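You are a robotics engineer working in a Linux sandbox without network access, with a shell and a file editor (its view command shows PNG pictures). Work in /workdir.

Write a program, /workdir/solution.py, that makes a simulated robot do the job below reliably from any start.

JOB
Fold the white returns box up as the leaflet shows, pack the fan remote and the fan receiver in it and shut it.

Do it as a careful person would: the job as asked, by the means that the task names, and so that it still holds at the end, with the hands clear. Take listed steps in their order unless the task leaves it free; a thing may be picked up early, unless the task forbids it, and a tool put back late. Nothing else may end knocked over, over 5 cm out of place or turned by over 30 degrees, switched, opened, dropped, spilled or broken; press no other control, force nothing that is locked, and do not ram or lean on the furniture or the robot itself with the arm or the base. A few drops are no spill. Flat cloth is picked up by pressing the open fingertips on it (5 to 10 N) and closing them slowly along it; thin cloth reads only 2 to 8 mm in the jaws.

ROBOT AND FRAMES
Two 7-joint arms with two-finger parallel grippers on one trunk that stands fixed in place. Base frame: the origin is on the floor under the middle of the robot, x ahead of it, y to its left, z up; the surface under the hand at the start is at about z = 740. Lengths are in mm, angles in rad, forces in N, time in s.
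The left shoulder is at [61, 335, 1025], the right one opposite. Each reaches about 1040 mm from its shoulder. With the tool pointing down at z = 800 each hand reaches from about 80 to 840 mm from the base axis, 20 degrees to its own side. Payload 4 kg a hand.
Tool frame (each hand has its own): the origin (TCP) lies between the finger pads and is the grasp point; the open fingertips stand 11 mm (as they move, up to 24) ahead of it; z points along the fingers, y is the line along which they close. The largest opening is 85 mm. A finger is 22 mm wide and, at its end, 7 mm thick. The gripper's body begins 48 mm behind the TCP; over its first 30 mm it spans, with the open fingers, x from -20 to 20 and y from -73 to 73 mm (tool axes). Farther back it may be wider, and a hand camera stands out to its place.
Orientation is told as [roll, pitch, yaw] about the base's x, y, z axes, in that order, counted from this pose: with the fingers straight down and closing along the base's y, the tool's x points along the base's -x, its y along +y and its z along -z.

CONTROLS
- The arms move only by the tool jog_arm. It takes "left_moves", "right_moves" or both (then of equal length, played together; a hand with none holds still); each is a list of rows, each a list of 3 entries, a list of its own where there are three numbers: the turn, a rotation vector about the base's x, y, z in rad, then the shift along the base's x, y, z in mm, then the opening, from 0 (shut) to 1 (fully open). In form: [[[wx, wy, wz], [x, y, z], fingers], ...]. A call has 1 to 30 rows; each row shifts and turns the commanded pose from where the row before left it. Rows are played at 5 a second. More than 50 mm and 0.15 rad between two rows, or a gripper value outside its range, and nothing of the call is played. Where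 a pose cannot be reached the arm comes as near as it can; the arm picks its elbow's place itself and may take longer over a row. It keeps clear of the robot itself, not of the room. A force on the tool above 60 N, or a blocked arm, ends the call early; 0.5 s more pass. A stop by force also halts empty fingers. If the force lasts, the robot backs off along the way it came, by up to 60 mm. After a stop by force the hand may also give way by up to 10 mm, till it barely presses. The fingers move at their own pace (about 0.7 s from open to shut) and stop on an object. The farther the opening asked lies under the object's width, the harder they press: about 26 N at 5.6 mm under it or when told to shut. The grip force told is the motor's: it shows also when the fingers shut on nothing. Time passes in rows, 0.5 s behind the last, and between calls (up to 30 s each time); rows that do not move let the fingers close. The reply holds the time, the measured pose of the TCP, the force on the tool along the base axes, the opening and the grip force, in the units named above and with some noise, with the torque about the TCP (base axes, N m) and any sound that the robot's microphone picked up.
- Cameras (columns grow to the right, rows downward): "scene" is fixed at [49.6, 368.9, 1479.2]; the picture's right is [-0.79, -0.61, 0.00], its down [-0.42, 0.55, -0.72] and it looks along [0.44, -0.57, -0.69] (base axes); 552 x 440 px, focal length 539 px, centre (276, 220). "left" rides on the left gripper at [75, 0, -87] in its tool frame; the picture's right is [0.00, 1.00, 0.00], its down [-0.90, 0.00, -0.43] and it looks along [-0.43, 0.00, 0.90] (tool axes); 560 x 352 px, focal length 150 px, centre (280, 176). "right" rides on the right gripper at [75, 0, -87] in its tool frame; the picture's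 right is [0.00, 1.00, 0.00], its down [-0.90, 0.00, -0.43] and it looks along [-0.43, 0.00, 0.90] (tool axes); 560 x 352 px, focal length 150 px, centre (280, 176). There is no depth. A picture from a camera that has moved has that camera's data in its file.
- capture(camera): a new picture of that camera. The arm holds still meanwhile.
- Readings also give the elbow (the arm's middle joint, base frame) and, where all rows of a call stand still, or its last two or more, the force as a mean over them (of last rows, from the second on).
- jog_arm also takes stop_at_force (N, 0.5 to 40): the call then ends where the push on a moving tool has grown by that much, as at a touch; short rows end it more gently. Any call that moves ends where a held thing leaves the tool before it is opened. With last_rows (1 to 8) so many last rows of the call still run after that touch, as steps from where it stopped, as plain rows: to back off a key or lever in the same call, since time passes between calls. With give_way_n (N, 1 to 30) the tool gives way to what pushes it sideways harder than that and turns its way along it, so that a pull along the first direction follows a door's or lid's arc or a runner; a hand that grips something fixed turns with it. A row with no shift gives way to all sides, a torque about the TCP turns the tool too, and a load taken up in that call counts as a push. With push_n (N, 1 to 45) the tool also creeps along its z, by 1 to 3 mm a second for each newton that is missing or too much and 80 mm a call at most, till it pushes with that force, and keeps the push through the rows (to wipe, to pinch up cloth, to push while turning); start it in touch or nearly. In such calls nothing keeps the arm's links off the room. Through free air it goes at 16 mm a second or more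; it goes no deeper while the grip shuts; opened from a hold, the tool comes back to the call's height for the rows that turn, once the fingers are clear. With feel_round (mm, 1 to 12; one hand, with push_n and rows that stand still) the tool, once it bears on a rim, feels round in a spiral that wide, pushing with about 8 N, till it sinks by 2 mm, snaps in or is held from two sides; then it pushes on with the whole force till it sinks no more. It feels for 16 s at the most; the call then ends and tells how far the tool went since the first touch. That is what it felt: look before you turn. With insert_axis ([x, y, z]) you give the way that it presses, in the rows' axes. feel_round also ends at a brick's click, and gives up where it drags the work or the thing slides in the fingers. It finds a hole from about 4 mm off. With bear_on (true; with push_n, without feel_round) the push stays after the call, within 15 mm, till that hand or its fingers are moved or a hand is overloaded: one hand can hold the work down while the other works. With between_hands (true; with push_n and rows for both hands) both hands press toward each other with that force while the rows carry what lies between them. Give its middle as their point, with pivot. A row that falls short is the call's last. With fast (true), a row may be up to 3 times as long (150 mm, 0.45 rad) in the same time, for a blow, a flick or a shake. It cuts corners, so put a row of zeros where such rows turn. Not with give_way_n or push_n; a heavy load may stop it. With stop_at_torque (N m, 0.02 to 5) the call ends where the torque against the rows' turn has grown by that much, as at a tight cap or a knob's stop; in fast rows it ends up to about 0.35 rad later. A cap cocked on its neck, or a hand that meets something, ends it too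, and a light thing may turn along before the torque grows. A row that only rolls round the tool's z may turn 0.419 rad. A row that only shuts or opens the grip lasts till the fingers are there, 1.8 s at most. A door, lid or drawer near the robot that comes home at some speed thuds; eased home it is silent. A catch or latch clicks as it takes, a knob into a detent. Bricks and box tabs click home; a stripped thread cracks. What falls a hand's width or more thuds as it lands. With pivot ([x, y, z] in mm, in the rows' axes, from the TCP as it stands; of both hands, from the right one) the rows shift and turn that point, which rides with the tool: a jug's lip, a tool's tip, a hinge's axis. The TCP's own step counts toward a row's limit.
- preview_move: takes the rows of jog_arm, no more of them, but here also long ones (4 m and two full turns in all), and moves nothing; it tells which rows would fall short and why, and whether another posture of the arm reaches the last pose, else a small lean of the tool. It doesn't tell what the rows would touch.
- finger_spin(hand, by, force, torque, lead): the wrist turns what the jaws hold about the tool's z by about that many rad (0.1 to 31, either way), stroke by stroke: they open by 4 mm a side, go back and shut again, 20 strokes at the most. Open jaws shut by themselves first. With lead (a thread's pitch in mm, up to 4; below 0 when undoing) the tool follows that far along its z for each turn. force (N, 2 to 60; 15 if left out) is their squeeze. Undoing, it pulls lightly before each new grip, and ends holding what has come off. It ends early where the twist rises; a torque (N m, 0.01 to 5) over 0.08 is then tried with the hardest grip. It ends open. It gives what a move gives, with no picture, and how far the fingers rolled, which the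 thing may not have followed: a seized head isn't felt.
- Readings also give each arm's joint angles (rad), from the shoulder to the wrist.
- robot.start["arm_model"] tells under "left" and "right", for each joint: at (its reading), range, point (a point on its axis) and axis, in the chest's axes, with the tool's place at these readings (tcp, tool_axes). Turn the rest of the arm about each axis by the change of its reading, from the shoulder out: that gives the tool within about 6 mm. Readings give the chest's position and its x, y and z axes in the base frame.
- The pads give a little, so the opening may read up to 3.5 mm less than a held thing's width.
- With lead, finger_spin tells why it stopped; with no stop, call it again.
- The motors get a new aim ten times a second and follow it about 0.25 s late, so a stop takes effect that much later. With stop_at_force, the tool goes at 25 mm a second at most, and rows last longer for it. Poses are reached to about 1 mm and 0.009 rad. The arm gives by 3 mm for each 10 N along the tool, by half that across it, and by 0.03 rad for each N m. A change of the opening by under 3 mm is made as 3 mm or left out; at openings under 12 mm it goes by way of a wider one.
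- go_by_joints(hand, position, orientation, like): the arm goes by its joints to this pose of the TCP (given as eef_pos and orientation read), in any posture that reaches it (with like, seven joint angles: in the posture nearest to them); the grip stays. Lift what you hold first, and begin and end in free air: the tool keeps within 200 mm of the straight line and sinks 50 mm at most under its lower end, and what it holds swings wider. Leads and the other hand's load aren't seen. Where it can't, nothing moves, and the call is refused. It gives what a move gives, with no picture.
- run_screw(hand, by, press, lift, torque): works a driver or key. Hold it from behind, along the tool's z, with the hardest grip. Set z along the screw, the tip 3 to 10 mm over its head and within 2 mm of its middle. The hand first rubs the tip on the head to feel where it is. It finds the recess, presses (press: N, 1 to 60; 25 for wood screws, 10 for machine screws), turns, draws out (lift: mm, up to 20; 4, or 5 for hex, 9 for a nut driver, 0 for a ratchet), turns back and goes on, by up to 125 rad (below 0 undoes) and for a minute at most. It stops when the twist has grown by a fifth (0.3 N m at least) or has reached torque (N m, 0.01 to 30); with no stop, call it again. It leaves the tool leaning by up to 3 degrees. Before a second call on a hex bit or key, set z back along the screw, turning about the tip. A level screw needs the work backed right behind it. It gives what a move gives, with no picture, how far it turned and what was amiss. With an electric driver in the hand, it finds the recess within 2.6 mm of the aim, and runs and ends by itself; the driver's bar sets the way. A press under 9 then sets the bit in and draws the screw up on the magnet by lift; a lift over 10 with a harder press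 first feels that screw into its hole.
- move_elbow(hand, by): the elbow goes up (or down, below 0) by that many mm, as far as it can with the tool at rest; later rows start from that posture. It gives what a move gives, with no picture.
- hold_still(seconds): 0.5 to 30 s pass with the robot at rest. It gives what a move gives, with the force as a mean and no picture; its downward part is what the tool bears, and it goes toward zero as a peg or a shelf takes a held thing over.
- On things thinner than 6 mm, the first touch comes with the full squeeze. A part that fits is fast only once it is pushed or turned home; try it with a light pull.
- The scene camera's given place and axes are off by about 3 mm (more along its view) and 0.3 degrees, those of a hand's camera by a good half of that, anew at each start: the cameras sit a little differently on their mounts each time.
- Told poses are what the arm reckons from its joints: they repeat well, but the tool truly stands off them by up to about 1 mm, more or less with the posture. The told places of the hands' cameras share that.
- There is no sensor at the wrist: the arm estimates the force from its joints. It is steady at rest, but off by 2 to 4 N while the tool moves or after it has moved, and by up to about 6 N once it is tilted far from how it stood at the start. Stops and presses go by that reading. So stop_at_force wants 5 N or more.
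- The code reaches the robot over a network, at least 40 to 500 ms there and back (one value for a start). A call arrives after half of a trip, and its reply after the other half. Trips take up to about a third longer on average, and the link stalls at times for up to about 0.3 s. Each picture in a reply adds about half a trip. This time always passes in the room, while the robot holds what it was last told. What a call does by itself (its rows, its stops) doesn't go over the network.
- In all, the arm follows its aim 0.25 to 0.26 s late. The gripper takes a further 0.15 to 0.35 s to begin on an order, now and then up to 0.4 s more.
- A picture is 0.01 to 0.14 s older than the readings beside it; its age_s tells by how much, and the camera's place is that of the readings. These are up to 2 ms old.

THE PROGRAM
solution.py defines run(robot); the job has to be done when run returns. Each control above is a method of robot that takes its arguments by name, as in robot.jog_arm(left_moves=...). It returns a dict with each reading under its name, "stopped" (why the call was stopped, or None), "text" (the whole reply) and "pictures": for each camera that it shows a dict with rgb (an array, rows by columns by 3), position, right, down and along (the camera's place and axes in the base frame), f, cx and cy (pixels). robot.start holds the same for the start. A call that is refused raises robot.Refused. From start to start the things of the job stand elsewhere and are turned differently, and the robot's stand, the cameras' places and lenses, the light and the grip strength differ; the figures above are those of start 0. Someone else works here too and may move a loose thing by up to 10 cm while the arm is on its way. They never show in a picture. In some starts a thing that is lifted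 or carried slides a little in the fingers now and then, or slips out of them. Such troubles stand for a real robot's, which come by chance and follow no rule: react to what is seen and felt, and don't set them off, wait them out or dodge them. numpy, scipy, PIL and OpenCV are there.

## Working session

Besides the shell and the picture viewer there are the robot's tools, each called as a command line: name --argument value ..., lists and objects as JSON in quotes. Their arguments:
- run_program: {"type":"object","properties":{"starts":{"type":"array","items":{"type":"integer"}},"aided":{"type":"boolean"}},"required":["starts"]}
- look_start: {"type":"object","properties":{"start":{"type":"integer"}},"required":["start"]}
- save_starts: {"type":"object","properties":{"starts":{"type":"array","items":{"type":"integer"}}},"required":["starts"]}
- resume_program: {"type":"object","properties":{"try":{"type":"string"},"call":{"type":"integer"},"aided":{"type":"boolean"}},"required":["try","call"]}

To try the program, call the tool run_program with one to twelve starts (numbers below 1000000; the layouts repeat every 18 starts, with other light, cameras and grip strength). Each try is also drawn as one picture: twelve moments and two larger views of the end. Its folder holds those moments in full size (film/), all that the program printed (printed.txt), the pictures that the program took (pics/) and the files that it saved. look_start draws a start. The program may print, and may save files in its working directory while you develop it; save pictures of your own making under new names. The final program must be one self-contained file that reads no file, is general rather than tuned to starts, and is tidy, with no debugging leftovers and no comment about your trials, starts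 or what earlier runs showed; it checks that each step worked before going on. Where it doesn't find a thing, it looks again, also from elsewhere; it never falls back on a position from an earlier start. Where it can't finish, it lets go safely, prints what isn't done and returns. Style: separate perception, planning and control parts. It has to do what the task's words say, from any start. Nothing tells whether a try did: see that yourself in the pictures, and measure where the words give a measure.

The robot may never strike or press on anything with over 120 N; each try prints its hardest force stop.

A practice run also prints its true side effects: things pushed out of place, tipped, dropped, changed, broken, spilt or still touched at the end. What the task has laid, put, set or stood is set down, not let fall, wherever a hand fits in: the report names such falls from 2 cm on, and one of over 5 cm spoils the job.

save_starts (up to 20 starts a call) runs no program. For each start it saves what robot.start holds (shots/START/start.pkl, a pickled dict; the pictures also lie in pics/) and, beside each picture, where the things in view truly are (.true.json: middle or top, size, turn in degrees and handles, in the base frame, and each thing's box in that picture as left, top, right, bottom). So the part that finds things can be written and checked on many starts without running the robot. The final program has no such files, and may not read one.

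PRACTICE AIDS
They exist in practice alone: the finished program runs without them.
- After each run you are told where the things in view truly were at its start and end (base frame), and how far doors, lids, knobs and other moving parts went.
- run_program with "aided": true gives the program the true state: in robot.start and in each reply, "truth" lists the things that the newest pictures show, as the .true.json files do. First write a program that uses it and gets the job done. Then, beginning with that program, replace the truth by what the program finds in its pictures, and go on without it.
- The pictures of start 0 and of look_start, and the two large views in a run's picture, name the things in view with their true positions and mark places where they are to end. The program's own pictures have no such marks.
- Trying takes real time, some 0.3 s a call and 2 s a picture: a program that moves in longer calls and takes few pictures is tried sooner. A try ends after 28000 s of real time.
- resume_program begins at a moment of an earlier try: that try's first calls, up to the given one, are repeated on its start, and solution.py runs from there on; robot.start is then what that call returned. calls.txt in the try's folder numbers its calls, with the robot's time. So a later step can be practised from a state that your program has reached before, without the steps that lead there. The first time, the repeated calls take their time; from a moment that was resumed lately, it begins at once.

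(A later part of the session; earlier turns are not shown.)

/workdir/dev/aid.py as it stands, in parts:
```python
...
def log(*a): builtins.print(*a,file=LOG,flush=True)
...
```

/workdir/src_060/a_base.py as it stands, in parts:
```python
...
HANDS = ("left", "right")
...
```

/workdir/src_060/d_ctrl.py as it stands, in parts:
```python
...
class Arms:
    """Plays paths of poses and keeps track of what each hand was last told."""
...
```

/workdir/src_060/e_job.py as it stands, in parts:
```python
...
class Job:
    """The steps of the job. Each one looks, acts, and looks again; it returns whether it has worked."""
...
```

```bash
cd /workdir; cat src/a_base.py; cat build.sh; ls dev; ls runs/060_start161 runs/060_start161/*/
```

```text
"""Folds up the white returns box, packs the fan remote and the fan receiver, and shuts the box.

The file has five parts: geometry, perception, planning, control, and the job that joins them.
Lengths are in mm, angles in degrees, forces in N, speeds in mm/s.
"""
import re
from contextlib import suppress
from dataclasses import dataclass, field, replace

import cv2
import numpy as np
from scipy.spatial.transform import Rotation


# ======================================================================================
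# Geometry: the robot, the box and the things to pack
# ======================================================================================

def vec(*values):
    return np.array(values, float)


def unit(vector):
    return np.asarray(vector, float) / np.linalg.norm(vector)


def cos(degrees):
    return np.cos(np.radians(degrees))


def sin(degrees):
    return np.sin(np.radians(degrees))


def turn(axis, degrees):
    """The matrix of a turn about a unit axis."""
    return cv2.Rodrigues(np.radians(degrees) * np.asarray(axis, float))[0]


def wrap(degrees, period=360):
    return (degrees + period / 2) % period - period / 2


def cuboid(xs, ys, zs):
    return np.array([(x, y, z) for x in xs for y in ys for z in zs], float)


UP = vec(0, 0, 1)
BENCH = 740.0
HANDS = ("left", "right")
OTHER = {"left": "right", "right": "left"}
SHOULDER = {"left": vec(60, 335, 1025), "right": vec(60, -335, 1025)}
WRIST_BEHIND_TCP = 310.0
FULL_OPENING = 85.0
FINGER_HALF_WIDTH = 11.0
TRAVEL_SPEED = 200.0


@dataclass(frozen=True)
class Pose:
    """A pose of the TCP, with the opening of the jaws and the speed on the way there."""
    position: np.ndarray
    axes: np.ndarray
    opening: float
    speed: float = TRAVEL_SPEED

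    def moved(self, shift, speed=TRAVEL_SPEED):
        return replace(self, position=self.position + shift, speed=speed)

    def opened(self, opening):
        return replace(self, opening=opening)

    @property
    def wrist(self):
        return self.position - WRIST_BEHIND_TCP * self.axes[:, 2]

    @property
    def tip(self):
        return self.position + fingertip_lead(self.opening) * self.axes[:, 2]


def fingertip_lead(opening):
    """How far the fingertips stand ahead of the TCP; they swing on links of 57.5 mm."""
    return np.sqrt(57.5 ** 2 - (opening / 2 - 5.7) ** 2) - 33


def pose_in(reading, hand):
    """The pose of a hand as a reply of the robot tells it."""
    axes = Rotation.from_euler("xyz", reading[f"{hand}_orientation"]).as_matrix() @ np.diag([-1.0, 1.0, -1.0])
    return Pose(vec(*reading[f"{hand}_eef_pos"]), axes, min(reading[f"{hand}_width"], FULL_OPENING))


@dataclass(frozen=True)
class Frame:
    """A place on the bench. For the box, u runs across it and v from the front wall to the lid."""
    x: float
    y: float
    yaw: float

    @property
    def axes(self):
        return turn(UP, self.yaw)

    def point(self, local):
        return vec(self.x, self.y, BENCH) + np.asarray(local, float) @ self.axes.T

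    def local(self, point):
        return (np.asarray(point, float) - vec(self.x, self.y, BENCH)) @ self.axes

    def moved(self, shift):
        return Frame(self.x + shift[0], self.y + shift[1], self.yaw)

    def at(self, u, v):
        return self.moved(self.axes @ (u, v, 0))

    def distance(self, other):
        return np.hypot(self.x - other.x, self.y - other.y)

    def pose(self, place, back, camera, opening=0.0, contact=(0, 0), speed=TRAVEL_SPEED):
        """The pose that brings a point of the fingertips to a place in this frame.

        back points from the fingers to the wrist, camera to the side that carries the camera,
        and contact is the point's offset from the middle of the fingertips along tool x and y.
        """
        z = -unit(back)
        x = unit(np.asarray(camera, float) - z * (z @ camera))
        axes = self.axes @ np.column_stack([x, np.cross(z, x), z])
        return Pose(self.point(place) - axes @ vec(*contact, fingertip_lead(opening)), axes, opening, speed)


def leaning(direction, degrees):
    """The upward direction, leant toward a level one."""
    return np.asarray(direction, float) * sin(degrees) + UP * cos(degrees)


ROOM = Frame(0, 0, 0)

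# The box is worked on with its lid to the robot's right, so u points at the robot.
AHEAD = vec(-1, 0, 0)
OWN_SIDE = {"left": vec(0, -1, 0), "right": vec(0, 1, 0)}
FLANKS = {"far": -1, "near": 1}
ENDS = {"back": 1, "front": -1}

HALF_CARD = 1.5
HALF_WIDTH, HALF_DEPTH, WALL = 86.5, 76.5, 53.3
EAR_CREASE = 73.2
WALL_TOP = 6.7
INNER_WALL = 52.5
LID_HALF_WIDTH, LID_DEPTH = 82.0, 143.2
TUCK = 44.2
TABS = 2
FRONT_TOP = -HALF_DEPTH - WALL
LID_CREASE = HALF_DEPTH + WALL
FLAP_CREASE = LID_CREASE + LID_DEPTH


@dataclass(frozen=True)
class Panel:
    """A panel of the flat blank; it folds up about the line through crease, square to outward."""
    parent: str
    crease: tuple
    outward: tuple
    outline: list

    def borders(self):
        """The start, the end and the outward normal of each stretch of the outline."""
        starts = np.array(self.outline, float)
        ends = np.roll(starts, -1, axis=0)
        normals = (ends - starts)[:, ::-1] * (1, -1) / np.linalg.norm(ends - starts, axis=1)[:, None]
        return starts, ends, normals * np.sign((starts[0] - starts.mean(0)) @ normals[0])


def band(start, end, half_width, end_half_width=None):
    end_half_width = end_half_width or half_width
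    return [(-half_width, start), (half_width, start), (end_half_width, end), (-end_half_width, end)]


def blank_panels():
    inner = FRONT_TOP - WALL_TOP
    panels = {
        "base": Panel("", (0, 0), (0, 1), band(-HALF_DEPTH, HALF_DEPTH, HALF_WIDTH)),
        "front wall": Panel("base", (0, -HALF_DEPTH), (0, -1), band(-HALF_DEPTH, FRONT_TOP, HALF_WIDTH)),
        "wall top": Panel("front wall", (0, FRONT_TOP), (0, -1), band(FRONT_TOP, inner, HALF_WIDTH)),
        "inner wall": Panel("wall top", (0, inner), (0, -1), band(inner, inner - INNER_WALL, 83)),
        "back wall": Panel("base", (0, HALF_DEPTH), (0, 1), band(HALF_DEPTH, LID_CREASE, HALF_WIDTH)),
        "lid": Panel("back wall", (0, LID_CREASE), (0, 1), band(LID_CREASE, FLAP_CREASE, LID_HALF_WIDTH)),
        "flap": Panel("lid", (0, FLAP_CREASE), (0, 1), band(FLAP_CREASE, FLAP_CREASE + TUCK, 76, 66)),
    }
    rim = HALF_WIDTH + WALL
    side = [(HALF_WIDTH, -EAR_CREASE), (rim, -EAR_CREASE), (rim, EAR_CREASE), (HALF_WIDTH, EAR_CREASE)]
    ear = [(88.3, EAR_CREASE), (138.5, EAR_CREASE), (138.5, 118), (130.5, 132), (88.3, 132)]
    wing = [(82, 133), (95, 140), (113, 160), (126, 181), (126, 245), (82, 264)]
    for flank, su in FLANKS.items():
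        panels[f"{flank} side"] = Panel("base", (su * HALF_WIDTH, 0), (su, 0), [(su * u, v) for u, v in side])
        panels[f"{flank} wing"] = Panel("lid", (su * LID_HALF_WIDTH, 0), (su, 0), [(su * u, v) for u, v in wing])
        for end, sv in ENDS.items():
            panels[f"{flank} {end} ear"] = Panel(f"{flank} side", (0, sv * EAR_CREASE), (0, sv),
                                                 [(su * u, sv * v) for u, v in ear])
    return panels


PANELS = blank_panels()


@dataclass(frozen=True)
class Box:
    """Where the box is and how far each crease is folded.

    While the lid is pressed on the bench (lid_down), the back wall's crease tips the tray instead.
    """
    frame: Frame
    angles: dict = field(default_factory=lambda: dict.fromkeys(PANELS, 0.0))
    lid_down: bool = False

    @property
    def lid_rise(self):
        """By how much the lid stands open."""
        return 180 - self.angles["back wall"] - self.angles["lid"]

    def at(self, frame):
        return replace(self, frame=frame)

    def folded(self, angles):
        return replace(self, angles={**self.angles, **angles})

    def placements(self):
        """For each panel, the turn and the shift that take it from the flat blank to the base frame."""
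        def fold(outer, name, degrees):
            panel = PANELS[name]
            matrix = turn((panel.outward[1], -panel.outward[0], 0), degrees)
            crease = vec(*panel.crease, HALF_CARD)
            return outer[0] @ matrix, outer[0] @ (crease - matrix @ crease) + outer[1]

        lying = self.frame.axes, self.frame.point((0, 0, 0))
        placed = {"": fold(lying, "back wall", -self.angles["back wall"] if self.lid_down else 0)}
        for name, panel in PANELS.items():
            placed[name] = fold(placed[panel.parent], name, self.angles[name])
        return {name: placed[name] for name in PANELS}

    def outlines(self, z=HALF_CARD):
        """The corners of each panel in the base frame, at a depth z in the card."""
        return [np.array([(u, v, z) for u, v in PANELS[name].outline]) @ matrix.T + shift
                for name, (matrix, shift) in self.placements().items()]

    def corners(self):
        return np.vstack(self.outlines())


@dataclass(frozen=True)
class Item:
    """A thing to pack, as it lies. Its place is a frame whose first axis runs along its length.

    marks are the pale patches on its top: their middle along its length, half their length and half
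    their width. berths are its places in the box: u, v, and the u at which the jaws fit in there.
    """
    name: str
    colour: str
    length: float
    width: float
    height: float
    marks: tuple
    berths: tuple
    place: Frame = ROOM

    @property
    def stands_on_side(self):
        return self.height > self.width

    def at(self, place):
        return replace(self, place=place)

    def tumbled(self):
        """The item as it lies face down, and as it stands on its side."""
        return replace(self, marks=()), replace(self, marks=(), width=self.height, height=self.width)

    def corners(self):
        return self.place.point(cuboid((-0.5, 0.5), (-0.5, 0.5), (0, 1)) * (self.length, self.width, self.height))

    def mark_corners(self):
        return [self.place.point(cuboid((middle - along, middle + along), (-across, across), (self.height,)))
                for middle, along, across in self.marks]

    def covered_points(self):
        grid = cuboid(np.linspace(-0.5, 0.5, 13), np.linspace(-0.5, 0.5, 5), (0,))
        return self.place.point(grid * (self.length, self.width, 0))


BUTTONS = tuple((middle, 6.7, 15) for middle in range(-42, 31, 18))
RECEIVER = Item("fan receiver", "blue", 94, 50, 18, marks=((0, 32.5, 20),), berths=((23, 40, 2),))
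REMOTE = Item("fan remote", "black", 118, 45, 17, marks=(*BUTTONS, (49, 3, 10)), berths=((-10, -14, -44), (2, 42, 2)))
ITEMS = (RECEIVER, REMOTE)


class StepFailed(Exception):
    """A step went wrong and may be tried again."""


class GaveUp(Exception):
    """A step went wrong too often."""


#!/bin/bash
# build.sh dev [run call [extra.py]] | final
cd /workdir
S="src/a_base.py src/b_see.py src/c_plan.py src/d_ctrl.py src/e_job.py"
case $1 in
 dev) if [ -n "$2" ] && [ "$2" != - ]; then R="RESUME_AT=('$2',$3)"; else R="RESUME_AT=None"; fi; cat $S <(echo; echo $R) dev/aid.py $4 > solution.py;;
 final) cat $S > solution.py;;
esac
python3 -m py_compile solution.py && wc -l solution.py
aid.py
bx.py
dmp.py
e1.py
e10.py
e11.py
e12.py
e13.py
e14.py
e15.py
e16.py
e17.py
e18.py
e19.py
e2.py
e20.py
e21.py
e3.py
e4.py
e5.py
e6.py
e7.py
e8.py
e9.py
ev.py
kin.py
lib0.py
mock.py
pat.py
px.py
px2.py
r128.py
r2.py
r3.py
r4.py
r5.py
r6.py
r7.py
r8.py
sk.py
st.py
tail.py
v1.py
v10.py
v11.py
v12.py
v13.py
v14.py
v15.py
v16.py
v17.py
v18.py
v19.py
v2.py
v20.py
v21.py
v22.py
v23.py
v24.py
v3.py
v4.py
v5.py
v6.py
v7.py
v8.py
v9.py
x1.py
x2.py
x3.py
x4.py
x5.py
x6.py
runs/060_start161:
calls.txt
film
film.png
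pics
printed.txt
solution.py

runs/060_start161/film/:
00_0s.png
01_5s.png
02_19s.png
03_24s.png
04_31s.png
05_47s.png
06_53s.png
07_68s.png
08_74s.png
09_80s.png
10_91s.png
11_93s.png

runs/060_start161/pics/:
000_left.json
000_left.png
000_right.json
000_right.png
000_scene.json
000_scene.png
003_left.json
003_left.png
004_right.json
004_right.png
007_left.json
007_left.png
009_left.json
009_left.png
021_left.json
021_left.png
023_left.json
023_left.png
026_left.json
026_left.png
037_left.json
037_left.png
040_right.json
040_right.png
```

View /workdir/runs/060_start161/film.png

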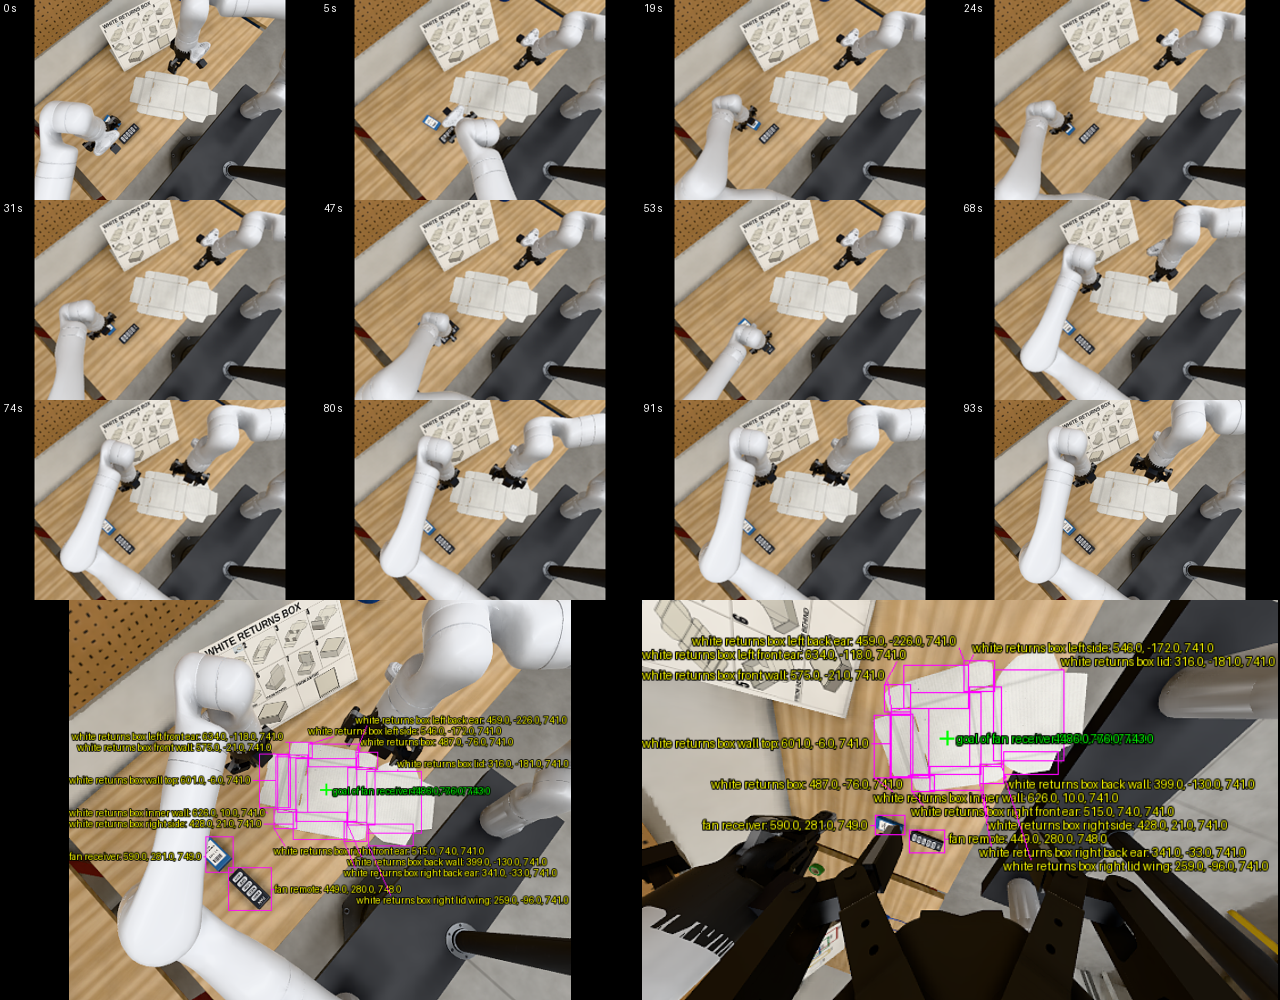

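```bash
cd /workdir; cat dev/aid.py; cat dev/kin.py | head -60; cat runs/060_start161/pics/040_right.json
```

```text
# ---- development overlay: logging against the truth (where there is any), picture dump, resume
import pickle, time, builtins, sys as _sys
LOG=open('log.txt','w')
def log(*a): builtins.print(*a,file=LOG,flush=True)
NAMES={'left side':'far side','right side':'near side','left back ear':'far back ear','right back ear':'near back ear','left front ear':'far front ear','right front ear':'near front ear','left lid wing':'far wing','right lid wing':'near wing','lid flap':'flap'}
TR={}; DUMP=[]; OLD={}; CALL=[0]; STEP=['']; RESUME=None; HOOK={}
def take_truth(rep):
    for x in rep.get('truth') or []:
        n=x['name'].replace('white returns box','').strip() or 'box'; x['t']=CALL[0]; TR[NAMES.get(n,n)]=x
def true_angles(): return {k:(TR[k]['now'] if k in TR and 'now' in TR[k] else 0.) for k in PANELS}
def true_box(lid_down=False):
    if not TR: return None
    ang=true_angles(); sh=dict(zip(PANELS,Box(ROOM,ang,lid_down).outlines())); P=[];Q=[]
    last=max(x['t'] for x in TR.values())
    for k,x in TR.items():
        if x['t']==last and k in('front wall','back wall','lid','flap','far side','near side','inner wall','wall top','box'):
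            P.append(sh['base' if k=='box' else k].mean(0)[:2]); Q.append(x['centre'][:2])
    if len(P)<3: return None
    P=np.array(P);Q=np.array(Q,float); p=P-P.mean(0); q=Q-Q.mean(0)
    yaw=np.degrees(np.arctan2((p[:,0]*q[:,1]-p[:,1]*q[:,0]).sum(),(p*q).sum()))%360
    o=Q.mean(0)-turn(UP,yaw)[:2,:2]@P.mean(0)
    return Box(Frame(o[0],o[1],yaw),ang,lid_down)
def true_item(item):
    t=TR.get(item.name); return t and Frame(t['centre'][0],t['centre'][1],t['yaw']+90)
def short(k): return ''.join(w[0] for w in k.split()).upper() if k not in('lid','flap','front wall') else {'front wall':'FRONT'}.get(k,k.upper())
def f3(v): return '('+' '.join(f'{x:.0f}' for x in v)+')'
def ft(f): return f and (f.x,f.y,f.yaw)
def bt(b): return b and (ft(b.frame),b.angles,b.lid_down)
class Spy:
    def __init__(s,r): s.r=r; s.start=r.start; s.Refused=r.Refused; take_truth(r.start)
    def __getattr__(s,n):
        def call(**k):
            rep=getattr(s.r,n)(**k); CALL[0]+=1; take_truth(rep)
            if rep.get('stopped'): log('   STOP',rep['stopped'][:90])
            for l in rep.get('text','').split('\n'):
                if l.startswith('heard') and n!='jog_arm': log('   ',l)
            return rep
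        return call
def changes():
    return ' '.join(f'{short(k)}={a:.0f}' for k,a in true_angles().items() if abs(a-OLD.get(k,0))>0.8 and not OLD.update({k:a}))
_move=Arms.move
def move(s,paths,carrying=False,**k):
    try: _move(s,paths,carrying,**k)
    except StepFailed as e: log('   FAIL',e); raise
    finally:
        f=_sys._getframe(1)
        out=f"   #{CALL[0]} t{s.reading['time']:.0f} {f.f_code.co_name}"
        for h in HANDS:
            m=s.measured(h); e=m.position-s.aim[h].position
            if np.abs(e).max()>2.5 or np.abs(s.force(h)).max()>6: out+=f" {h[0]}:e{f3(e)} F{f3(s.force(h))}"
        log(out,changes(),*[l for l in s.reading['text'].split('\n') if l.startswith('heard')])
Arms.move=move
_carry=Job.carry_out
def carry_out(s,step,*a):
    def wrapped(attempt,*a):
        STEP[0]=step.__name__+' '+' '.join(getattr(x,'name',x) for x in a); c=s.scene
        log(f"STEP {STEP[0]} try{attempt} #{CALL[0]} t{s.arms.reading['time']:.0f}")
        pickle.dump(dict(step=STEP[0],box=bt(c.box),work=ft(s.work),places={i.name:p and ft(p.place) for i,p in c.items.items()},pinned=s.pinned,aim={h:tuple(vars(p).values()) for h,p in s.arms.aim.items()},
            clicks=s.arms.clicks,mount={h:tuple(vars(x).values()) for h,x in c.calibrations.items() if x},clutter=c.clutter,outcomes=c.outcomes,reading={k:v for k,v in s.arms.reading.items() if k not in('pictures','truth')}),open(f'state_{CALL[0]}.pkl','wb'))
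        r=None
        try: r=step(attempt,*a); return r
        except StepFailed as e: r=None; log('  failed:',e); print('  failed:',str(e)[:80]); raise
        except Exception:
            import traceback; log(traceback.format_exc()); raise
        finally:
            log('  ->',r)
            if not r: print('retry',STEP[0],attempt,'#',CALL[0])
    _carry(s,wrapped,*a)
Job.carry_out=carry_out
_picture=Scene.picture
def picture(s,hand):
    p=_picture(s,hand)
    DUMP.append(dict(step=STEP[0],hand=hand,call=CALL[0],picture=p,reading={k:v for k,v in s.arms.reading.items() if k not in('pictures','truth','text','arm_model')},truth=pickle.loads(pickle.dumps(TR)),
        box=bt(s.box),cal=s.calibrations.get(hand) and tuple(vars(s.calibrations[hand]).values()),outcomes=s.outcomes))
    return p
Scene.picture=picture
_fit_box=fit_box
def fit_box(view,guesses,creases):
    t0=time.time(); b,m=_fit_box(view,guesses,creases); t=true_box(b.lid_down); f=b.frame
    DUMP[-1].update(guesses=[bt(g) for g in guesses],creases=creases,found=bt(b))
    out=f'   [{len(DUMP)-1}] box {f.x:.1f} {f.y:.1f} {f.yaw:.1f} m{m:.2f} '+' '.join(f'{short(k)}={b.angles[k]:.0f}' for k in creases)
    if t: out+=f' | err {f.x-t.frame.x:.1f} {f.y-t.frame.y:.1f} {wrap(f.yaw-t.frame.yaw):.1f} '+' '.join(f'{short(k)}{b.angles[k]-t.angles[k]:+.0f}' for k in PANELS if abs(b.angles[k]-t.angles[k])>3)
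    log(out,f'({time.time()-t0:.1f}s)'); return b,m
_fit_item=fit_item
def fit_item(views,item,*a):
    r,m=_fit_item(views,item,*a); t=true_item(item); p=r.place
    out=f'   [{len(DUMP)-1}] item {item.name} w{item.width} marks{len(item.marks)} m{m:.2f} '+f3(ft(p))
    if t: out+=f' | err {p.x-t.x:.1f} {p.y-t.y:.1f} {wrap(p.yaw-t.yaw,180):.1f}'
    log(out); return r,m
_mme=measure_mount_error
def measure_mount_error(*a):
    e=_mme(*a); log('   mount',a[2],None if e is None else e.round(1)); return e
_wf=work_frame
def work_frame(c):
    w=_wf(c); t=TR.get('box leaflet'); log('   work',w,'leaflet',t and (t['centre'],t['yaw'])); return w
if RESUME_AT:
    _steps=Job.steps
    def steps(s):
        st=pickle.load(open(f'/workdir/runs/{RESUME_AT[0]}/state_{RESUME_AT[1]}.pkl','rb')); c=s.scene; CALL[0]=RESUME_AT[1]
        c.box=Box(Frame(*st['box'][0]),*st['box'][1:]); s.work=Frame(*st['work']); c.items={i:i.at(Frame(*st['places'][i.name])) for i in ITEMS}
        s.pinned=st['pinned']; s.arms.aim={h:Pose(*p) for h,p in st['aim'].items()}; s.arms.clicks=st['clicks']; c.calibrations={h:Calibration(*x) for h,x in st['mount'].items()}; c.clutter=st['clutter']; c.outcomes=st['outcomes']
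        all_=_steps(s); names=[x[1].__name__+' '+' '.join(getattr(y,'name',y) for y in x[2:]) for x in all_]
        if 'before' in HOOK: HOOK['before'](s)
        return all_[names.index(st['step']):HOOK.get('end')]
    Job.steps=steps
_sinit=Scene.__init__
def sinit(s,arms):
    if RESUME_AT: arms.robot.start=dict(arms.robot.start,pictures={'left':None,'right':None})
    _sinit(s,arms)
Scene.__init__=sinit
_init=Arms.__init__
def init(s,robot):
    if RESUME_AT and 'left_eef_pos' not in robot.start:
        robot.start=dict(robot.start,**pickle.load(open(f'/workdir/runs/{RESUME_AT[0]}/state_{RESUME_AT[1]}.pkl','rb'))['reading'])
    _init(s,robot)
Arms.__init__=init
_run=run
def run(robot):
    t0=time.time()
    try: _run(Spy(robot))
    finally:
        pickle.dump(DUMP,open('dump.pkl','wb')); print('real',round(time.time()-t0),'angles',' '.join(f'{short(k)}={a:.0f}' for k,a in true_angles().items() if TR))
import numpy as np
from scipy.spatial.transform import Rotation as Rot
def rodr(a,t):
    K=np.array([[0,-a[2],a[1]],[a[2],0,-a[0]],[-a[1],a[0],0]]); return np.eye(3)+np.sin(t)*K+(1-np.cos(t))*K@K
class Kin:
    def __init__(s,start,h):
        m=start['arm_model'][h]; c=np.array(start['chest position']); C=np.array(start['chest axes']).T
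        s.at=np.array(m['at']); s.lo,s.hi=np.array(m['range']).T
        s.pt=np.array(m['point'])@C.T+c; s.ax=np.array(m['axis'])@C.T; s.ax/=np.linalg.norm(s.ax,axis=1)[:,None]
        s.tcp=C@m['tcp']+c; s.R=C@np.array(m['tool_axes']).T
    def fk(s,q):
        R=np.eye(3); t=np.zeros(3); P=[];X=[]
        for i in range(7):
            P.append(R@s.pt[i]+t); X.append(R@s.ax[i])
            Q=rodr(s.ax[i],q[i]-s.at[i]); t=t+R@(s.pt[i]-Q@s.pt[i]); R=R@Q
        return R@s.tcp+t,R@s.R,np.array(P),np.array(X)
{"position": [412.3, -168.6, 1007.2], "right": [-0.84, -0.525, -0.1373], "down": [-0.5284, 0.7338, 0.4271], "along": [-0.1235, 0.4313, -0.8937], "f": 150.0, "cx": 280.0, "cy": 176.0, "age_s": 0.106}
```

```bash
cd /workdir; cat > dev/x7.py <<'EOF'

_note=Arms.note
def note(s,reply):
    _note(s,reply)
    if CALL[0]>=28:
        log('      q',[np.round(reply[f'{h}_joint angles'],2).tolist() for h in HANDS], 'elbows',[np.round(reply[f'{h}_elbow']).tolist() for h in HANDS])
        log('      T',reply['text'][:900].replace('\n',' | '))
Arms.note=note
_steps0=Job.steps
Job.steps=lambda s:_steps0(s)[:3]
EOF
./build.sh dev - - dev/x7.py
```

```text
1824 solution.py
```

run_program --starts '[161]'

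```text
start 161: the program ran to its end; ended at 94 s after 51 calls; force stops 0; side effects: none; picture: runs/061_start161/film.png
truly, at the start (base frame, mm): white returns box middle [487.0, -76.0, 741.0], turned 122.0 degrees; fan remote middle [471.0, 224.0, 748.0], turned 179.0 degrees; white returns box inside top [486.0, -76.0, 743.0], turned 122.0 degrees; fan receiver middle [586.0, 247.0, 749.0], turned -79.0 degrees; white returns box back wall middle [399.0, -130.0, 741.0], turned to -0.0 degrees (shut 90.0, open 0.0); white returns box left back ear middle [459.0, -226.0, 741.0], turned to 0.0 degrees (shut 90.0, open 0.0); white returns box left side middle [546.0, -172.0, 741.0], turned to -0.0 degrees (shut 90.0, open 0.0); white returns box right back ear middle [341.0, -33.0, 741.0], turned to 0.0 degrees (shut 90.0, open 0.0); white returns box lid middle [316.0, -181.0, 741.0], turned to -0.0 degrees (shut 90.0, open 0.0); white returns box right front ear middle [515.0, 74.0, 741.0], turned to -0.0 degrees (shut 90.0, open 0.0); white returns box right side middle [428.0, 21.0, 741.0], turned to 0.0 degrees (shut 90.0, open 0.0); white returns box left lid wing middle [366.0, -270.0, 741.0], turned to 0.0 degrees (shut 90.0, open 0.0); white returns box front wall middle [575.0, -21.0, 741.0], turned to -0.0 degrees (shut 90.0, open 0.0); white returns box right lid wing middle [259.0, -96.0, 741.0], turned to 0.0 degrees (shut 90.0, open 0.0); white returns box left front ear middle [634.0, -118.0, 741.0], turned to -0.0 degrees (shut 90.0, open 0.0); white returns box wall top middle [601.0, -6.0, 741.0], turned to -0.0 degrees (shut 90.0, open 0.0)
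truly, at the end (base frame, mm): white returns box middle [487.0, -76.0, 741.0], turned 122.0 degrees; fan remote middle [449.0, 280.0, 748.0], turned 90.0 degrees; white returns box inside top [486.0, -76.0, 743.0], turned 122.0 degrees; fan receiver middle [590.0, 280.0, 749.0], turned -90.0 degrees; white returns box inner wall middle [626.0, 10.0, 741.0], turned to -0.0 degrees (shut 90.0, open 0.0); white returns box wall top middle [601.0, -6.0, 741.0], turned to -0.0 degrees (shut 90.0, open 0.0); white returns box right front ear middle [515.0, 74.0, 741.0], turned to -0.0 degrees (shut 90.0, open 0.0); white returns box front wall middle [575.0, -21.0, 741.0], turned to -0.0 degrees (shut 90.0, open 0.0); white returns box right side middle [428.0, 21.0, 741.0], turned to 0.0 degrees (shut 90.0, open 0.0); white returns box left front ear middle [634.0, -118.0, 741.0], turned to -0.0 degrees (shut 90.0, open 0.0); white returns box left side middle [546.0, -172.0, 741.0], turned to -0.0 degrees (shut 90.0, open 0.0); white returns box right back ear middle [341.0, -33.0, 741.0], turned to 0.0 degrees (shut 90.0, open 0.0); white returns box back wall middle [399.0, -130.0, 741.0], turned to -0.0 degrees (shut 90.0, open 0.0); white returns box lid middle [316.0, -181.0, 741.0], turned to -0.0 degrees (shut 90.0, open 0.0); white returns box right lid wing middle [259.0, -96.0, 741.0], turned to 0.0 degrees (shut 90.0, open 0.0); white returns box left back ear middle [459.0, -226.0, 741.0], turned to 0.0 degrees (shut 90.0, open 0.0)
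truly, parts that move: white returns box back wall turns from 90 (shut) to 0 (open) degrees: -0 at the start, -0 to -0 on the way, -0 at the end; white returns box left back ear turns from 90 (shut) to 0 (open) degrees: 0 at the start, 0 to 0 on the way, 0 at the end; white returns box left side turns from 90 (shut) to 0 (open) degrees: -0 at the start, -0 to -0 on the way, -0 at the end; white returns box right back ear turns from 90 (shut) to 0 (open) degrees: 0 at the start, 0 to 0 on the way, 0 at the end; white returns box lid turns from 90 (shut) to 0 (open) degrees: -0 at the start, -0 to -0 on the way, -0 at the end; white returns box right front ear turns from 90 (shut) to 0 (open) degrees: -0 at the start, -0 to -0 on the way, -0 at the end; white returns box right side turns from 90 (shut) to 0 (open) degrees: 0 at the start, 0 to 0 on the way, 0 at the end; white returns box left lid wing turns from 90 (shut) to 0 (open) degrees: 0 at the start, 0 to 0 on the way, 0 at the end
  failed: the left hand did not get to its place
retry lay_ready  0 # 32
  failed: the right hand did not get to its place
retry lay_ready  1 # 35
  failed: the right hand did not get to its place
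retry lay_ready  2 # 38
  failed: the right hand did not get to its place
retry lay_ready  3 # 41
  failed: the right hand did not get to its place
retry lay_ready  4 # 44
  failed: the right hand did not get to its place
retry lay_ready  5 # 47
Could not lay the blank ready: the right hand did not get to its place.
Not done: lay the blank ready.
real 395 angles
```

```bash
cd /workdir; sed -n '/STEP lay_ready  try0/,$p' runs/061_start161/log.txt | cut -c1-1100 | head -60; sed -n '/#28/,/STEP lay_ready  try0/p' runs/061_start161/log.txt | cut -c1-400 | head
```

```text
STEP lay_ready  try0 #29 t57
      q [[2.37, -0.73, 1.81, 2.1, 0.85, 1.04, -1.01], [0.45, 0.29, -0.22, 1.99, 0.12, 0.74, -1.74]] elbows [[268.0, 512.0, 1342.0], [169.0, -284.0, 1429.0]]
      T time: 61.9 | left_eef_pos: [405.3, 279.9, 875.7] | left_orientation: [-0.007, -0.005, 3.137] | left_ft_force: [-0.9, 0.4, -0.9] | left_ft_torque: [-0.19, -0.31, -0.04] | left_width: 85.2 | left_gripper_force: 0.1 | left_joint angles: [2.374, -0.731, 1.812, 2.1, 0.853, 1.042, -1.012] | left_elbow: [268.1, 511.9, 1342.0] | right_eef_pos: [382.7, -99.5, 920.1] | right_orientation: [-0.136, 0.002, 2.133] | right_ft_force: [-2.4, 2.1, 0.5] | right_ft_torque: [-0.33, -0.43, -0.12] | right_width: 85.2 | right_gripper_force: 0.1 | right_joint angles: [0.447, 0.288, -0.222, 1.991, 0.115, 0.737, -1.745] | right_elbow: [169.1, -284.0, 1429.2] | right joints allow a turn about the tool's z of: [2.618, -5.934] | chest position: [-0.0, 0.2, 1024.8] | chest axes: [[1.0, 0.0, 0.0], [0.0, 1.0, 0.0], [0.0, 0.0, 1.0]]
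   #30 t62 go 
   [8] box 486.1 -75.6 121.9 m0.71  (0.3s)
      q [[3.06, -1.2, 1.59, 1.24, 1.25, 1.62, -1.18], [0.21, 0.28, -0.39, 2.03, 0.13, 0.83, -0.88]] elbows [[450.0, 349.0, 1182.0], [171.0, -312.0, 1430.0]]
      T time: 65.7 | left_eef_pos: [582.1, 48.0, 910.7] | left_orientation: [0.036, 0.051, -3.142] | left_ft_force: [-0.9, -0.6, -1.9] | left_ft_torque: [-0.19, -0.18, -0.09] | left_width: 0.0 | left_gripper_force: 27.9 | left_joint angles: [3.063, -1.203, 1.588, 1.244, 1.248, 1.618, -1.176] | left_elbow: [449.9, 349.1, 1182.0] | left hand out of reach, approached as far as the arm can: row 9 (row 9: joint 1 at its end (1 is at the shoulder); short by 28.0 mm and 0.0 rad) | right_eef_pos: [356.9, -148.3, 915.8] | right_orientation: [-0.03, 0.01, 2.93] | right_ft_force: [-2.0, 4.0, -0.9] | right_ft_torque: [-0.56, -0.17, -0.14] | right_width: 0.0 | right_gripper_force: 28.6 | right_joint angles: [0.213, 0.276, -0.393, 2.033, 0.126, 0.829, -0.885] | right_elbow: [170.9, -312.0, 1429.9] | left joints allow a turn about the tool's z of: [4.189, -1.745] | right joints allow a turn about the tool's z of: [2.443, -5.236] | chest position: [-
   FAIL the left hand did not get to its place
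   #32 t66 go l:e(-64 86 124) F(-1 -1 -2) r:e(7 12 123) F(-2 4 -1) 
  failed: the left hand did not get to its place
  -> None
      q [[3.06, -1.2, 1.55, 1.24, 1.26, 1.64, -1.18], [0.21, 0.28, -0.39, 2.03, 0.13, 0.83, -0.88]] elbows [[449.0, 351.0, 1184.0], [171.0, -312.0, 1430.0]]
      T time: 66.9 | left_eef_pos: [583.3, 49.5, 923.0] | left_orientation: [0.044, 0.058, -3.133] | left_ft_force: [-0.3, -1.5, -2.3] | left_ft_torque: [-0.04, -0.06, -0.15] | left_width: 0.0 | left_gripper_force: 27.7 | left_joint angles: [3.058, -1.199, 1.553, 1.236, 1.26, 1.644, -1.183] | left_elbow: [449.0, 351.1, 1184.0] | left hand out of reach, approached as far as the arm can: row 2 (row 2: joint 1 at its end (1 is at the shoulder); short by 11.0 mm and 0.0 rad) | right_eef_pos: [357.0, -148.2, 915.8] | right_orientation: [-0.03, 0.01, 2.93] | right_ft_force: [-1.9, 3.9, -0.7] | right_ft_torque: [-0.56, -0.16, -0.15] | right_width: 0.0 | right_gripper_force: 29.2 | right_joint angles: [0.213, 0.276, -0.393, 2.032, 0.126, 0.829, -0.885] | right_elbow: [170.9, -312.0, 1429.9] | left joints allow a turn about the tool's z of: [4.189, -1.92] | chest position: [-0.0, 0.2, 1024.8] | chest axes: [[1.0, 0.0, 0.0], [0.0, 1.0, 0.0], [0
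   FAIL the left hand did not get to its place
   #33 t67 lift l:e(-63 88 9) F(-0 -2 -2) r:e(7 12 123) F(-2 4 -1) 
      q [[3.06, -1.2, 1.55, 1.24, 1.26, 1.64, -1.18], [0.18, 0.11, -0.4, 1.78, 0.03, 1.23, -0.79]] elbows [[449.0, 351.0, 1184.0], [105.0, -328.0, 1443.0]]
      T time: 69.0 | left_eef_pos: [583.3, 49.5, 923.0] | left_orientation: [0.042, 0.058, -3.133] | left_ft_force: [-0.4, -1.5, -2.2] | left_ft_torque: [-0.04, -0.07, -0.15] | left_width: 0.0 | left_gripper_force: 27.6 | left_joint angles: [3.058, -1.199, 1.553, 1.236, 1.26, 1.644, -1.183] | left_elbow: [449.0, 351.1, 1184.0] | right_eef_pos: [356.3, -148.2, 1038.4] | right_orientation: [-0.03, 0.012, 2.932] | right_ft_force: [-0.6, 3.2, -0.7] | right_ft_torque: [-0.48, 0.04, -0.23] | right_width: 0.0 | right_gripper_force: 29.1 | right_joint angles: [0.175, 0.113, -0.401, 1.777, 0.033, 1.232, -0.792] | right_elbow: [105.1, -328.0, 1442.8] | right joints allow a turn about the tool's z of: [2.269, -5.061] | chest position: [-0.0, 0.2, 1024.8] | chest axes: [[1.0, 0.0, 0.0], [0.0, 1.0, 0.0], [0.0, 0.0, 1.0]]
   FAIL the right hand did not get to its place
   #34 t69 lift l:e(-63 88 9) F(-0 -2 -2) r:e(6 12 124) F(-1 3 -1) 
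STEP lay_ready  try1 #34 t69
      q [[3.06, -1.2, 1.55, 1.24, 1.26, 1.64, -1.18], [0.38, 0.15, -0.33, 1.72, 0.1, 1.12, -1.96]] elbows [[449.0, 351.0, 1184.0], [120.0, -312.0, 1441.0]]
      T time: 71.7 | left_eef_pos: [583.3, 49.6, 923.0] | left_orientation: [0.042, 0.058, -3.133] | left_ft_force: [-0.4, -1.6, -2.2] | left_ft_torque: [-0.03, -0.08, -0.15] | left_width: 0.0 | left_gripper_force: 28.4 | left_joint angles: [3.058, -1.199, 1.553, 1.236, 1.26, 1.644, -1.183] | left_elbow: [449.0, 351.1, 1184.0] | right_eef_pos: [388.4, -87.2, 1045.1] | right_orientation: [-0.166, -0.014, 1.922] | right_ft_force: [-0.2, 1.7, -1.4] | right_ft_torque: [-0.38, -0.1, -0.1] | right_width: 84.8 | right_gripper_force: 0.1 | right_joint angles: [0.375, 0.154, -0.333, 1.719, 0.105, 1.117, -1.962] | right_elbow: [120.1, -312.1, 1441.0] | right joints allow a turn about the tool's z of: [1.047, -6.109] | chest position: [-0.0, 0.2, 1024.8] | chest axes: [[1.0, 0.0, 0.0], [0.0, 1.0, 0.0], [0.0, 0.0, 1.0]]
   FAIL the right hand did not get to its place
   #35 t72 go l:e(-63 88 9) F(-0 -2 -2) r:e(7 12 124) F(-0 2 -1) 
  failed: the right hand did not get to its place
  -> None
      q [[3.06, -1.18, 1.55, 1.21, 1.25, 1.66, -1.18], [0.38, 0.15, -0.33, 1.72, 0.1, 1.12, -1.96]] elbows [[447.0, 349.0, 1190.0], [120.0, -313.0, 1441.0]]
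      T time: 72.8 | left_eef_pos: [583.9, 50.7, 935.0] | left_orientation: [0.042, 0.056, -3.124] | left_ft_force: [-1.0, -0.8, -1.2] | left_ft_torque: [-0.04, -0.25, -0.31] | left_width: 0.0 | left_gripper_force: 28.2 | left_joint angles: [3.063, -1.182, 1.55, 1.213, 1.246, 1.662, -1.178] | left_elbow: [447.0, 348.9, 1190.0] | left hand out of reach, approached as far as the arm can: row 2 (row 2: joint 1 at its end (1 is at the shoulder); short by 11.0 mm and 0.0 rad) | right_eef_pos: [388.3, -87.3, 1045.3] | right_orientation: [-0.167, -0.014, 1.923] | right_ft_force: [-0.2, 1.9, -1.3] | right_ft_torque: [-0.4, -0.09, -0.09] | right_width: 84.8 | right_gripper_force: 0.1 | right_joint angles: [0.375, 0.152, -0.333, 1.721, 0.105, 1.117, -1.96] | right_elbow: [119.8, -313.2, 1440.8] | left joints allow a turn about the tool's z of: [4.189, -1.92] | chest position: [-0.0, 0.2, 1024.8] | chest axes: [[1.0, 0.0, 0.0], [0.0, 1.0, 0.0], 
   FAIL the left hand did not get to its place
   #36 t73 lift l:e(-62 89 -14) F(-1 -1 -1) r:e(7 12 124) F(-0 2 -1) 
      q [[3.06, -1.18, 1.55, 1.21, 1.25, 1.66, -1.18], [0.37, 0.13, -0.33, 1.63, 0.09, 1.23, -1.94]] elbows [[447.0, 349.0, 1190.0], [111.0, -316.0, 1442.0]]
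      T time: 74.3 | left_eef_pos: [583.9, 50.7, 934.9] | left_orientation: [0.042, 0.056, -3.124] | left_ft_force: [-1.0, -0.8, -1.2] | left_ft_torque: [-0.04, -0.25, -0.32] | left_width: 0.0 | left_gripper_force: 27.9 | left_joint angles: [3.061, -1.182, 1.55, 1.213, 1.246, 1.662, -1.178] | left_elbow: [447.0, 348.9, 1190.0] | right_eef_pos: [387.4, -87.5, 1080.3] | right_orientation: [-0.167, -0.014, 1.923] | right_ft_force: [-0.9, 0.4, -2.0] | right_ft_torque: [-0.1, -0.12, -0.31] | right_width: 84.8 | right_gripper_force: 0.1 | right_joint angles: [0.374, 0.129, -0.332, 1.632, 0.091, 1.227, -1.944] | right_elbow: [110.7, -315.8, 1442.0] | right joints allow a turn about the tool's z of: [1.047, -5.934] | chest position: [-0.0, 0.2, 1024.8] | chest axes: [[1.0, 0.0, 0.0], [0.0, 1.0, 0.0], [0.0, 0.0, 1.0]]
   FAIL the right hand did not get to its place
   #37 t74 lift l:e(-62 89 -14) F(-1 -1 -1) r:e(6 12 124) F(-1 0 -2) 
STEP lay_ready  try2 #37 t74
      q [[3.06, -1.18, 1.55, 1.21, 1.25, 1.66, -1.18], [0.38, 0.15, -0.33, 1.72, 0.1, 1.12, -1.96]] elbows [[447.0, 349.0, 1190.0], [119.0, -313.0, 1441.0]]
      T time: 75.8 | left_eef_pos: [583.9, 50.7, 934.9] | left_orientation: [0.042, 0.056, -3.124] | left_ft_force: [-1.1, -0.8, -1.2] | left_ft_torque: [-0.04, -0.26, -0.32] | left_width: 0.0 | left_gripper_force: 28.1 | left_joint angles: [3.063, -1.182, 1.55, 1.213, 1.246, 1.662, -1.178] | left_elbow: [447.0, 348.9, 1190.0] | right_eef_pos: [387.5, -87.9, 1044.9] | right_orientation: [-0.166, -0.014, 1.923] | right_ft_force: [-2.2, 2.5, -0.8] | right_ft_torque: [-0.31, -0.34, 0.04] | right_width: 84.8 | right_gripper_force: 0.1 | right_joint angles: [0.379, 0.152, -0.33, 1.723, 0.103, 1.117, -1.96] | right_elbow: [119.1, -313.1, 1441.1] | right joints allow a turn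 about the tool's z of: [1.047, -6.109] | chest position: [-0.0, 0.2, 1024.8] | chest axes: [[1.0, 0.0, 0.0], [0.0, 1.0, 0.0], [0.0, 0.0, 1.0]]
   FAIL the right hand did not get to its place
   #38 t76 go l:e(-62 89 -14) F(-1 -1 -1) r:e(6 12 124) F(-2 2 -1) 
  failed: the right hand did not get to its place
  -> None
      q [[3.06, -1.16, 1.54, 1.2, 1.24, 1.67, -1.17], [0.38, 0.15, -0.33, 1.72, 0.1, 1.12, -1.96]] elbows [[444.0, 350.0, 1197.0], [119.0, -313.0, 1441.0]]
      T time: 77.0 | left_eef_pos: [585.0, 52.3, 947.0] | left_orientation: [0.049, 0.061, -3.123] | left_ft_force: [-2.6, -1.3, -0.4] | left_ft_torque: [0.0, -0.45, -0.15] | left_width: 0.0 | left_gripper_force: 28.4 | left_joint angles: [3.058, -1.164, 1.541, 1.201, 1.237, 1.672, -1.168] | left_elbow: [443.9, 350.0, 1197.0] | left hand out of reach, approached as far as the arm can: row 2 (row 2: joint 1 at its end (1 is at the shoulder); short by 11.0 mm and 0.0 rad) | right_eef_pos: [387.5, -87.7, 1045.2] | right_orientation: [-0.167, -0.014, 1.923] | right_ft_force: [-2.2, 2.6, -0.7] | right_ft_torque: [-0.31, -0.35, 0.03] | right_width: 84.8 | right_gripper_force: 0.1 | right_joint angles: [0.379, 0.15, -0.33, 1.723, 0.103, 1.117, -1.96] | right_elbow: [119.1, -313.1, 1441.1] | left joints allow a turn about the tool's z of: [4.189, -1.92] | chest position: [-0.0, 0.2, 1024.8] | chest axes: [[1.0, 0.0, 0.0], [0.0, 1.0, 0.0], [0.
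   FAIL the left hand did not get to its place
   #39 t77 lift l:e(-61 91 -37) F(-3 -1 -0) r:e(6 12 124) F(-2 3 -1) 
      q [[3.06, -1.16, 1.54, 1.2, 1.24, 1.67, -1.17], [0.38, 0.13, -0.33, 1.63, 0.09, 1.23, -1.94]] elbows [[444.0, 350.0, 1197.0], [111.0, -316.0, 1442.0]]
      T time: 78.5 | left_eef_pos: [585.0, 52.1, 947.0] | left_orientation: [0.049, 0.061, -3.123] | left_ft_force: [-2.7, -1.4, -0.5] | left_ft_torque: [0.01, -0.45, -0.16] | left_width: 0.0 | left_gripper_force: 28.0 | left_joint angles: [3.058, -1.164, 1.541, 1.201, 1.237, 1.672, -1.168] | left_elbow: [443.9, 350.0, 1197.0] | right_eef_pos: [387.6, -87.2, 1080.6] | right_orientation: [-0.167, -0.014, 1.923] | right_ft_force: [-3.7, 1.2, -0.8] | right_ft_torque: [-0.19, -0.55, -0.13] | right_width: 84.8 | right_gripper_force: 0.1 | right_joint angles: [0.379, 0.129, -0.328, 1.63, 0.091, 1.227, -1.944] | right_elbow: [111.0, -316.0, 1442.0] | right joints allow a turn about the tool's z of: [1.047, -5.934] | chest position: [-0.0, 0.2, 1024.8] | chest axes: [[1.0, 0.0, 0.0], [0.0, 1.0, 0.0], [0.0, 0.0, 1.0]]
   FAIL the right hand did not get to its place
   #40 t78 lift l:e(-61 91 -37) F(-3 -1 -0) r:e(6 12 125) F(-4 1 -1) 
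STEP lay_ready  try3 #40 t78
      q [[3.06, -1.17, 1.54, 1.2, 1.24, 1.67, -1.17], [0.38, 0.15, -0.33, 1.72, 0.1, 1.12, -1.96]] elbows [[444.0, 350.0, 1197.0], [119.0, -312.0, 1441.0]]
      T time: 80.0 | left_eef_pos: [585.0, 52.1, 947.0] | left_orientation: [0.049, 0.061, -3.123] | left_ft_force: [-2.7, -1.4, -0.5] | left_ft_torque: [0.01, -0.46, -0.15] | left_width: 0.0 | left_gripper_force: 28.2 | left_joint angles: [3.058, -1.166, 1.541, 1.201, 1.237, 1.672, -1.168] | left_elbow: [443.9, 350.0, 1197.0] | right_eef_pos: [387.8, -87.2, 1045.1] | right_orientation: [-0.166, -0.014, 1.923] | right_ft_force: [-2.3, 0.8, 0.2] | right_ft_torque: [-0.12, -0.22, -0.1] | right_width: 84.8 | right_gripper_force: 0.1 | right_joint angles: [0.382, 0.152, -0.326, 1.721, 0.103, 1.117, -1.96] | right_elbow: [119.0, -311.9, 1440.9] | right joints allow a turn about the tool's z of: [1.047, -6.109] | chest position: [-0.0, 0.2, 1024.8] | chest axes: [[1.0, 0.0, 0.0], [0.0, 1.0, 0.0], [0.0, 0.0, 1.0]]
   FAIL the right hand did not get to its place
   #41 t80 go l:e(-61 91 -37) F(-3 -1 -0) r:e(6 12 124) F(-2 1 0) 
  failed: the right hand did not get to its place
  -> None
      q [[3.06, -1.13, 1.58, 1.18, 1.19, 1.66, -1.15], [0.38, 0.15, -0.33, 1.72, 0.1, 1.12, -1.96]] elbows [[437.0, 348.0, 1212.0], [119.0, -312.0, 1441.0]]
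      T time: 81.1 | left_eef_pos: [585.6, 52.6, 959.8] | left_orientation: [0.049, 0.061, -3.114] | left_ft_force: [-1.2, 1.0, -2.2] | left_ft_torque: [-0.28, -0.13, -0.19] | left_width: 0.0 | left_gripper_force: 27.8 | left_joint angles: [3.061, -1.126, 1.576, 1.176, 1.19, 1.663, -1.15] | left_elbow: [437.0, 348.1, 1211.9] | left hand out of reach, approached as far as the arm can: row 2 (row 2: joint 1 at its end (1 is at the shoulder); short by 11.0 mm and 0.0 rad) | right_eef_pos: [387.9, -87.2, 1045.4] | right_orientation: [-0.167, -0.014, 1.923] | right_ft_force: [-2.1, 0.8, 0.1] | right_ft_torque: [-0.07, -0.17, -0.09] | right_width: 84.8 | right_gripper_force: 0.0 | right_joint angles: [0.382, 0.152, -0.326, 1.721, 0.103, 1.117, -1.96] | right_elbow: [119.0, -311.9, 1440.9] | left joints allow a turn about the tool's z of: [4.189, -1.92] | chest position: [-0.0, 0.2, 1024.8] | chest axes: [[1.0, 0.0, 0.0], [0.0, 1.0, 0.0], [0
   FAIL the left hand did not get to its place
   #42 t81 lift l:e(-61 91 -59) F(-1 1 -2) r:e(6 12 124) F(-2 1 0) 
   #28 t57 go 
   [7] item fan remote w45 marks6 m0.76 (450 280 180)
  -> True
STEP lay_ready  try0 #29 t57
```

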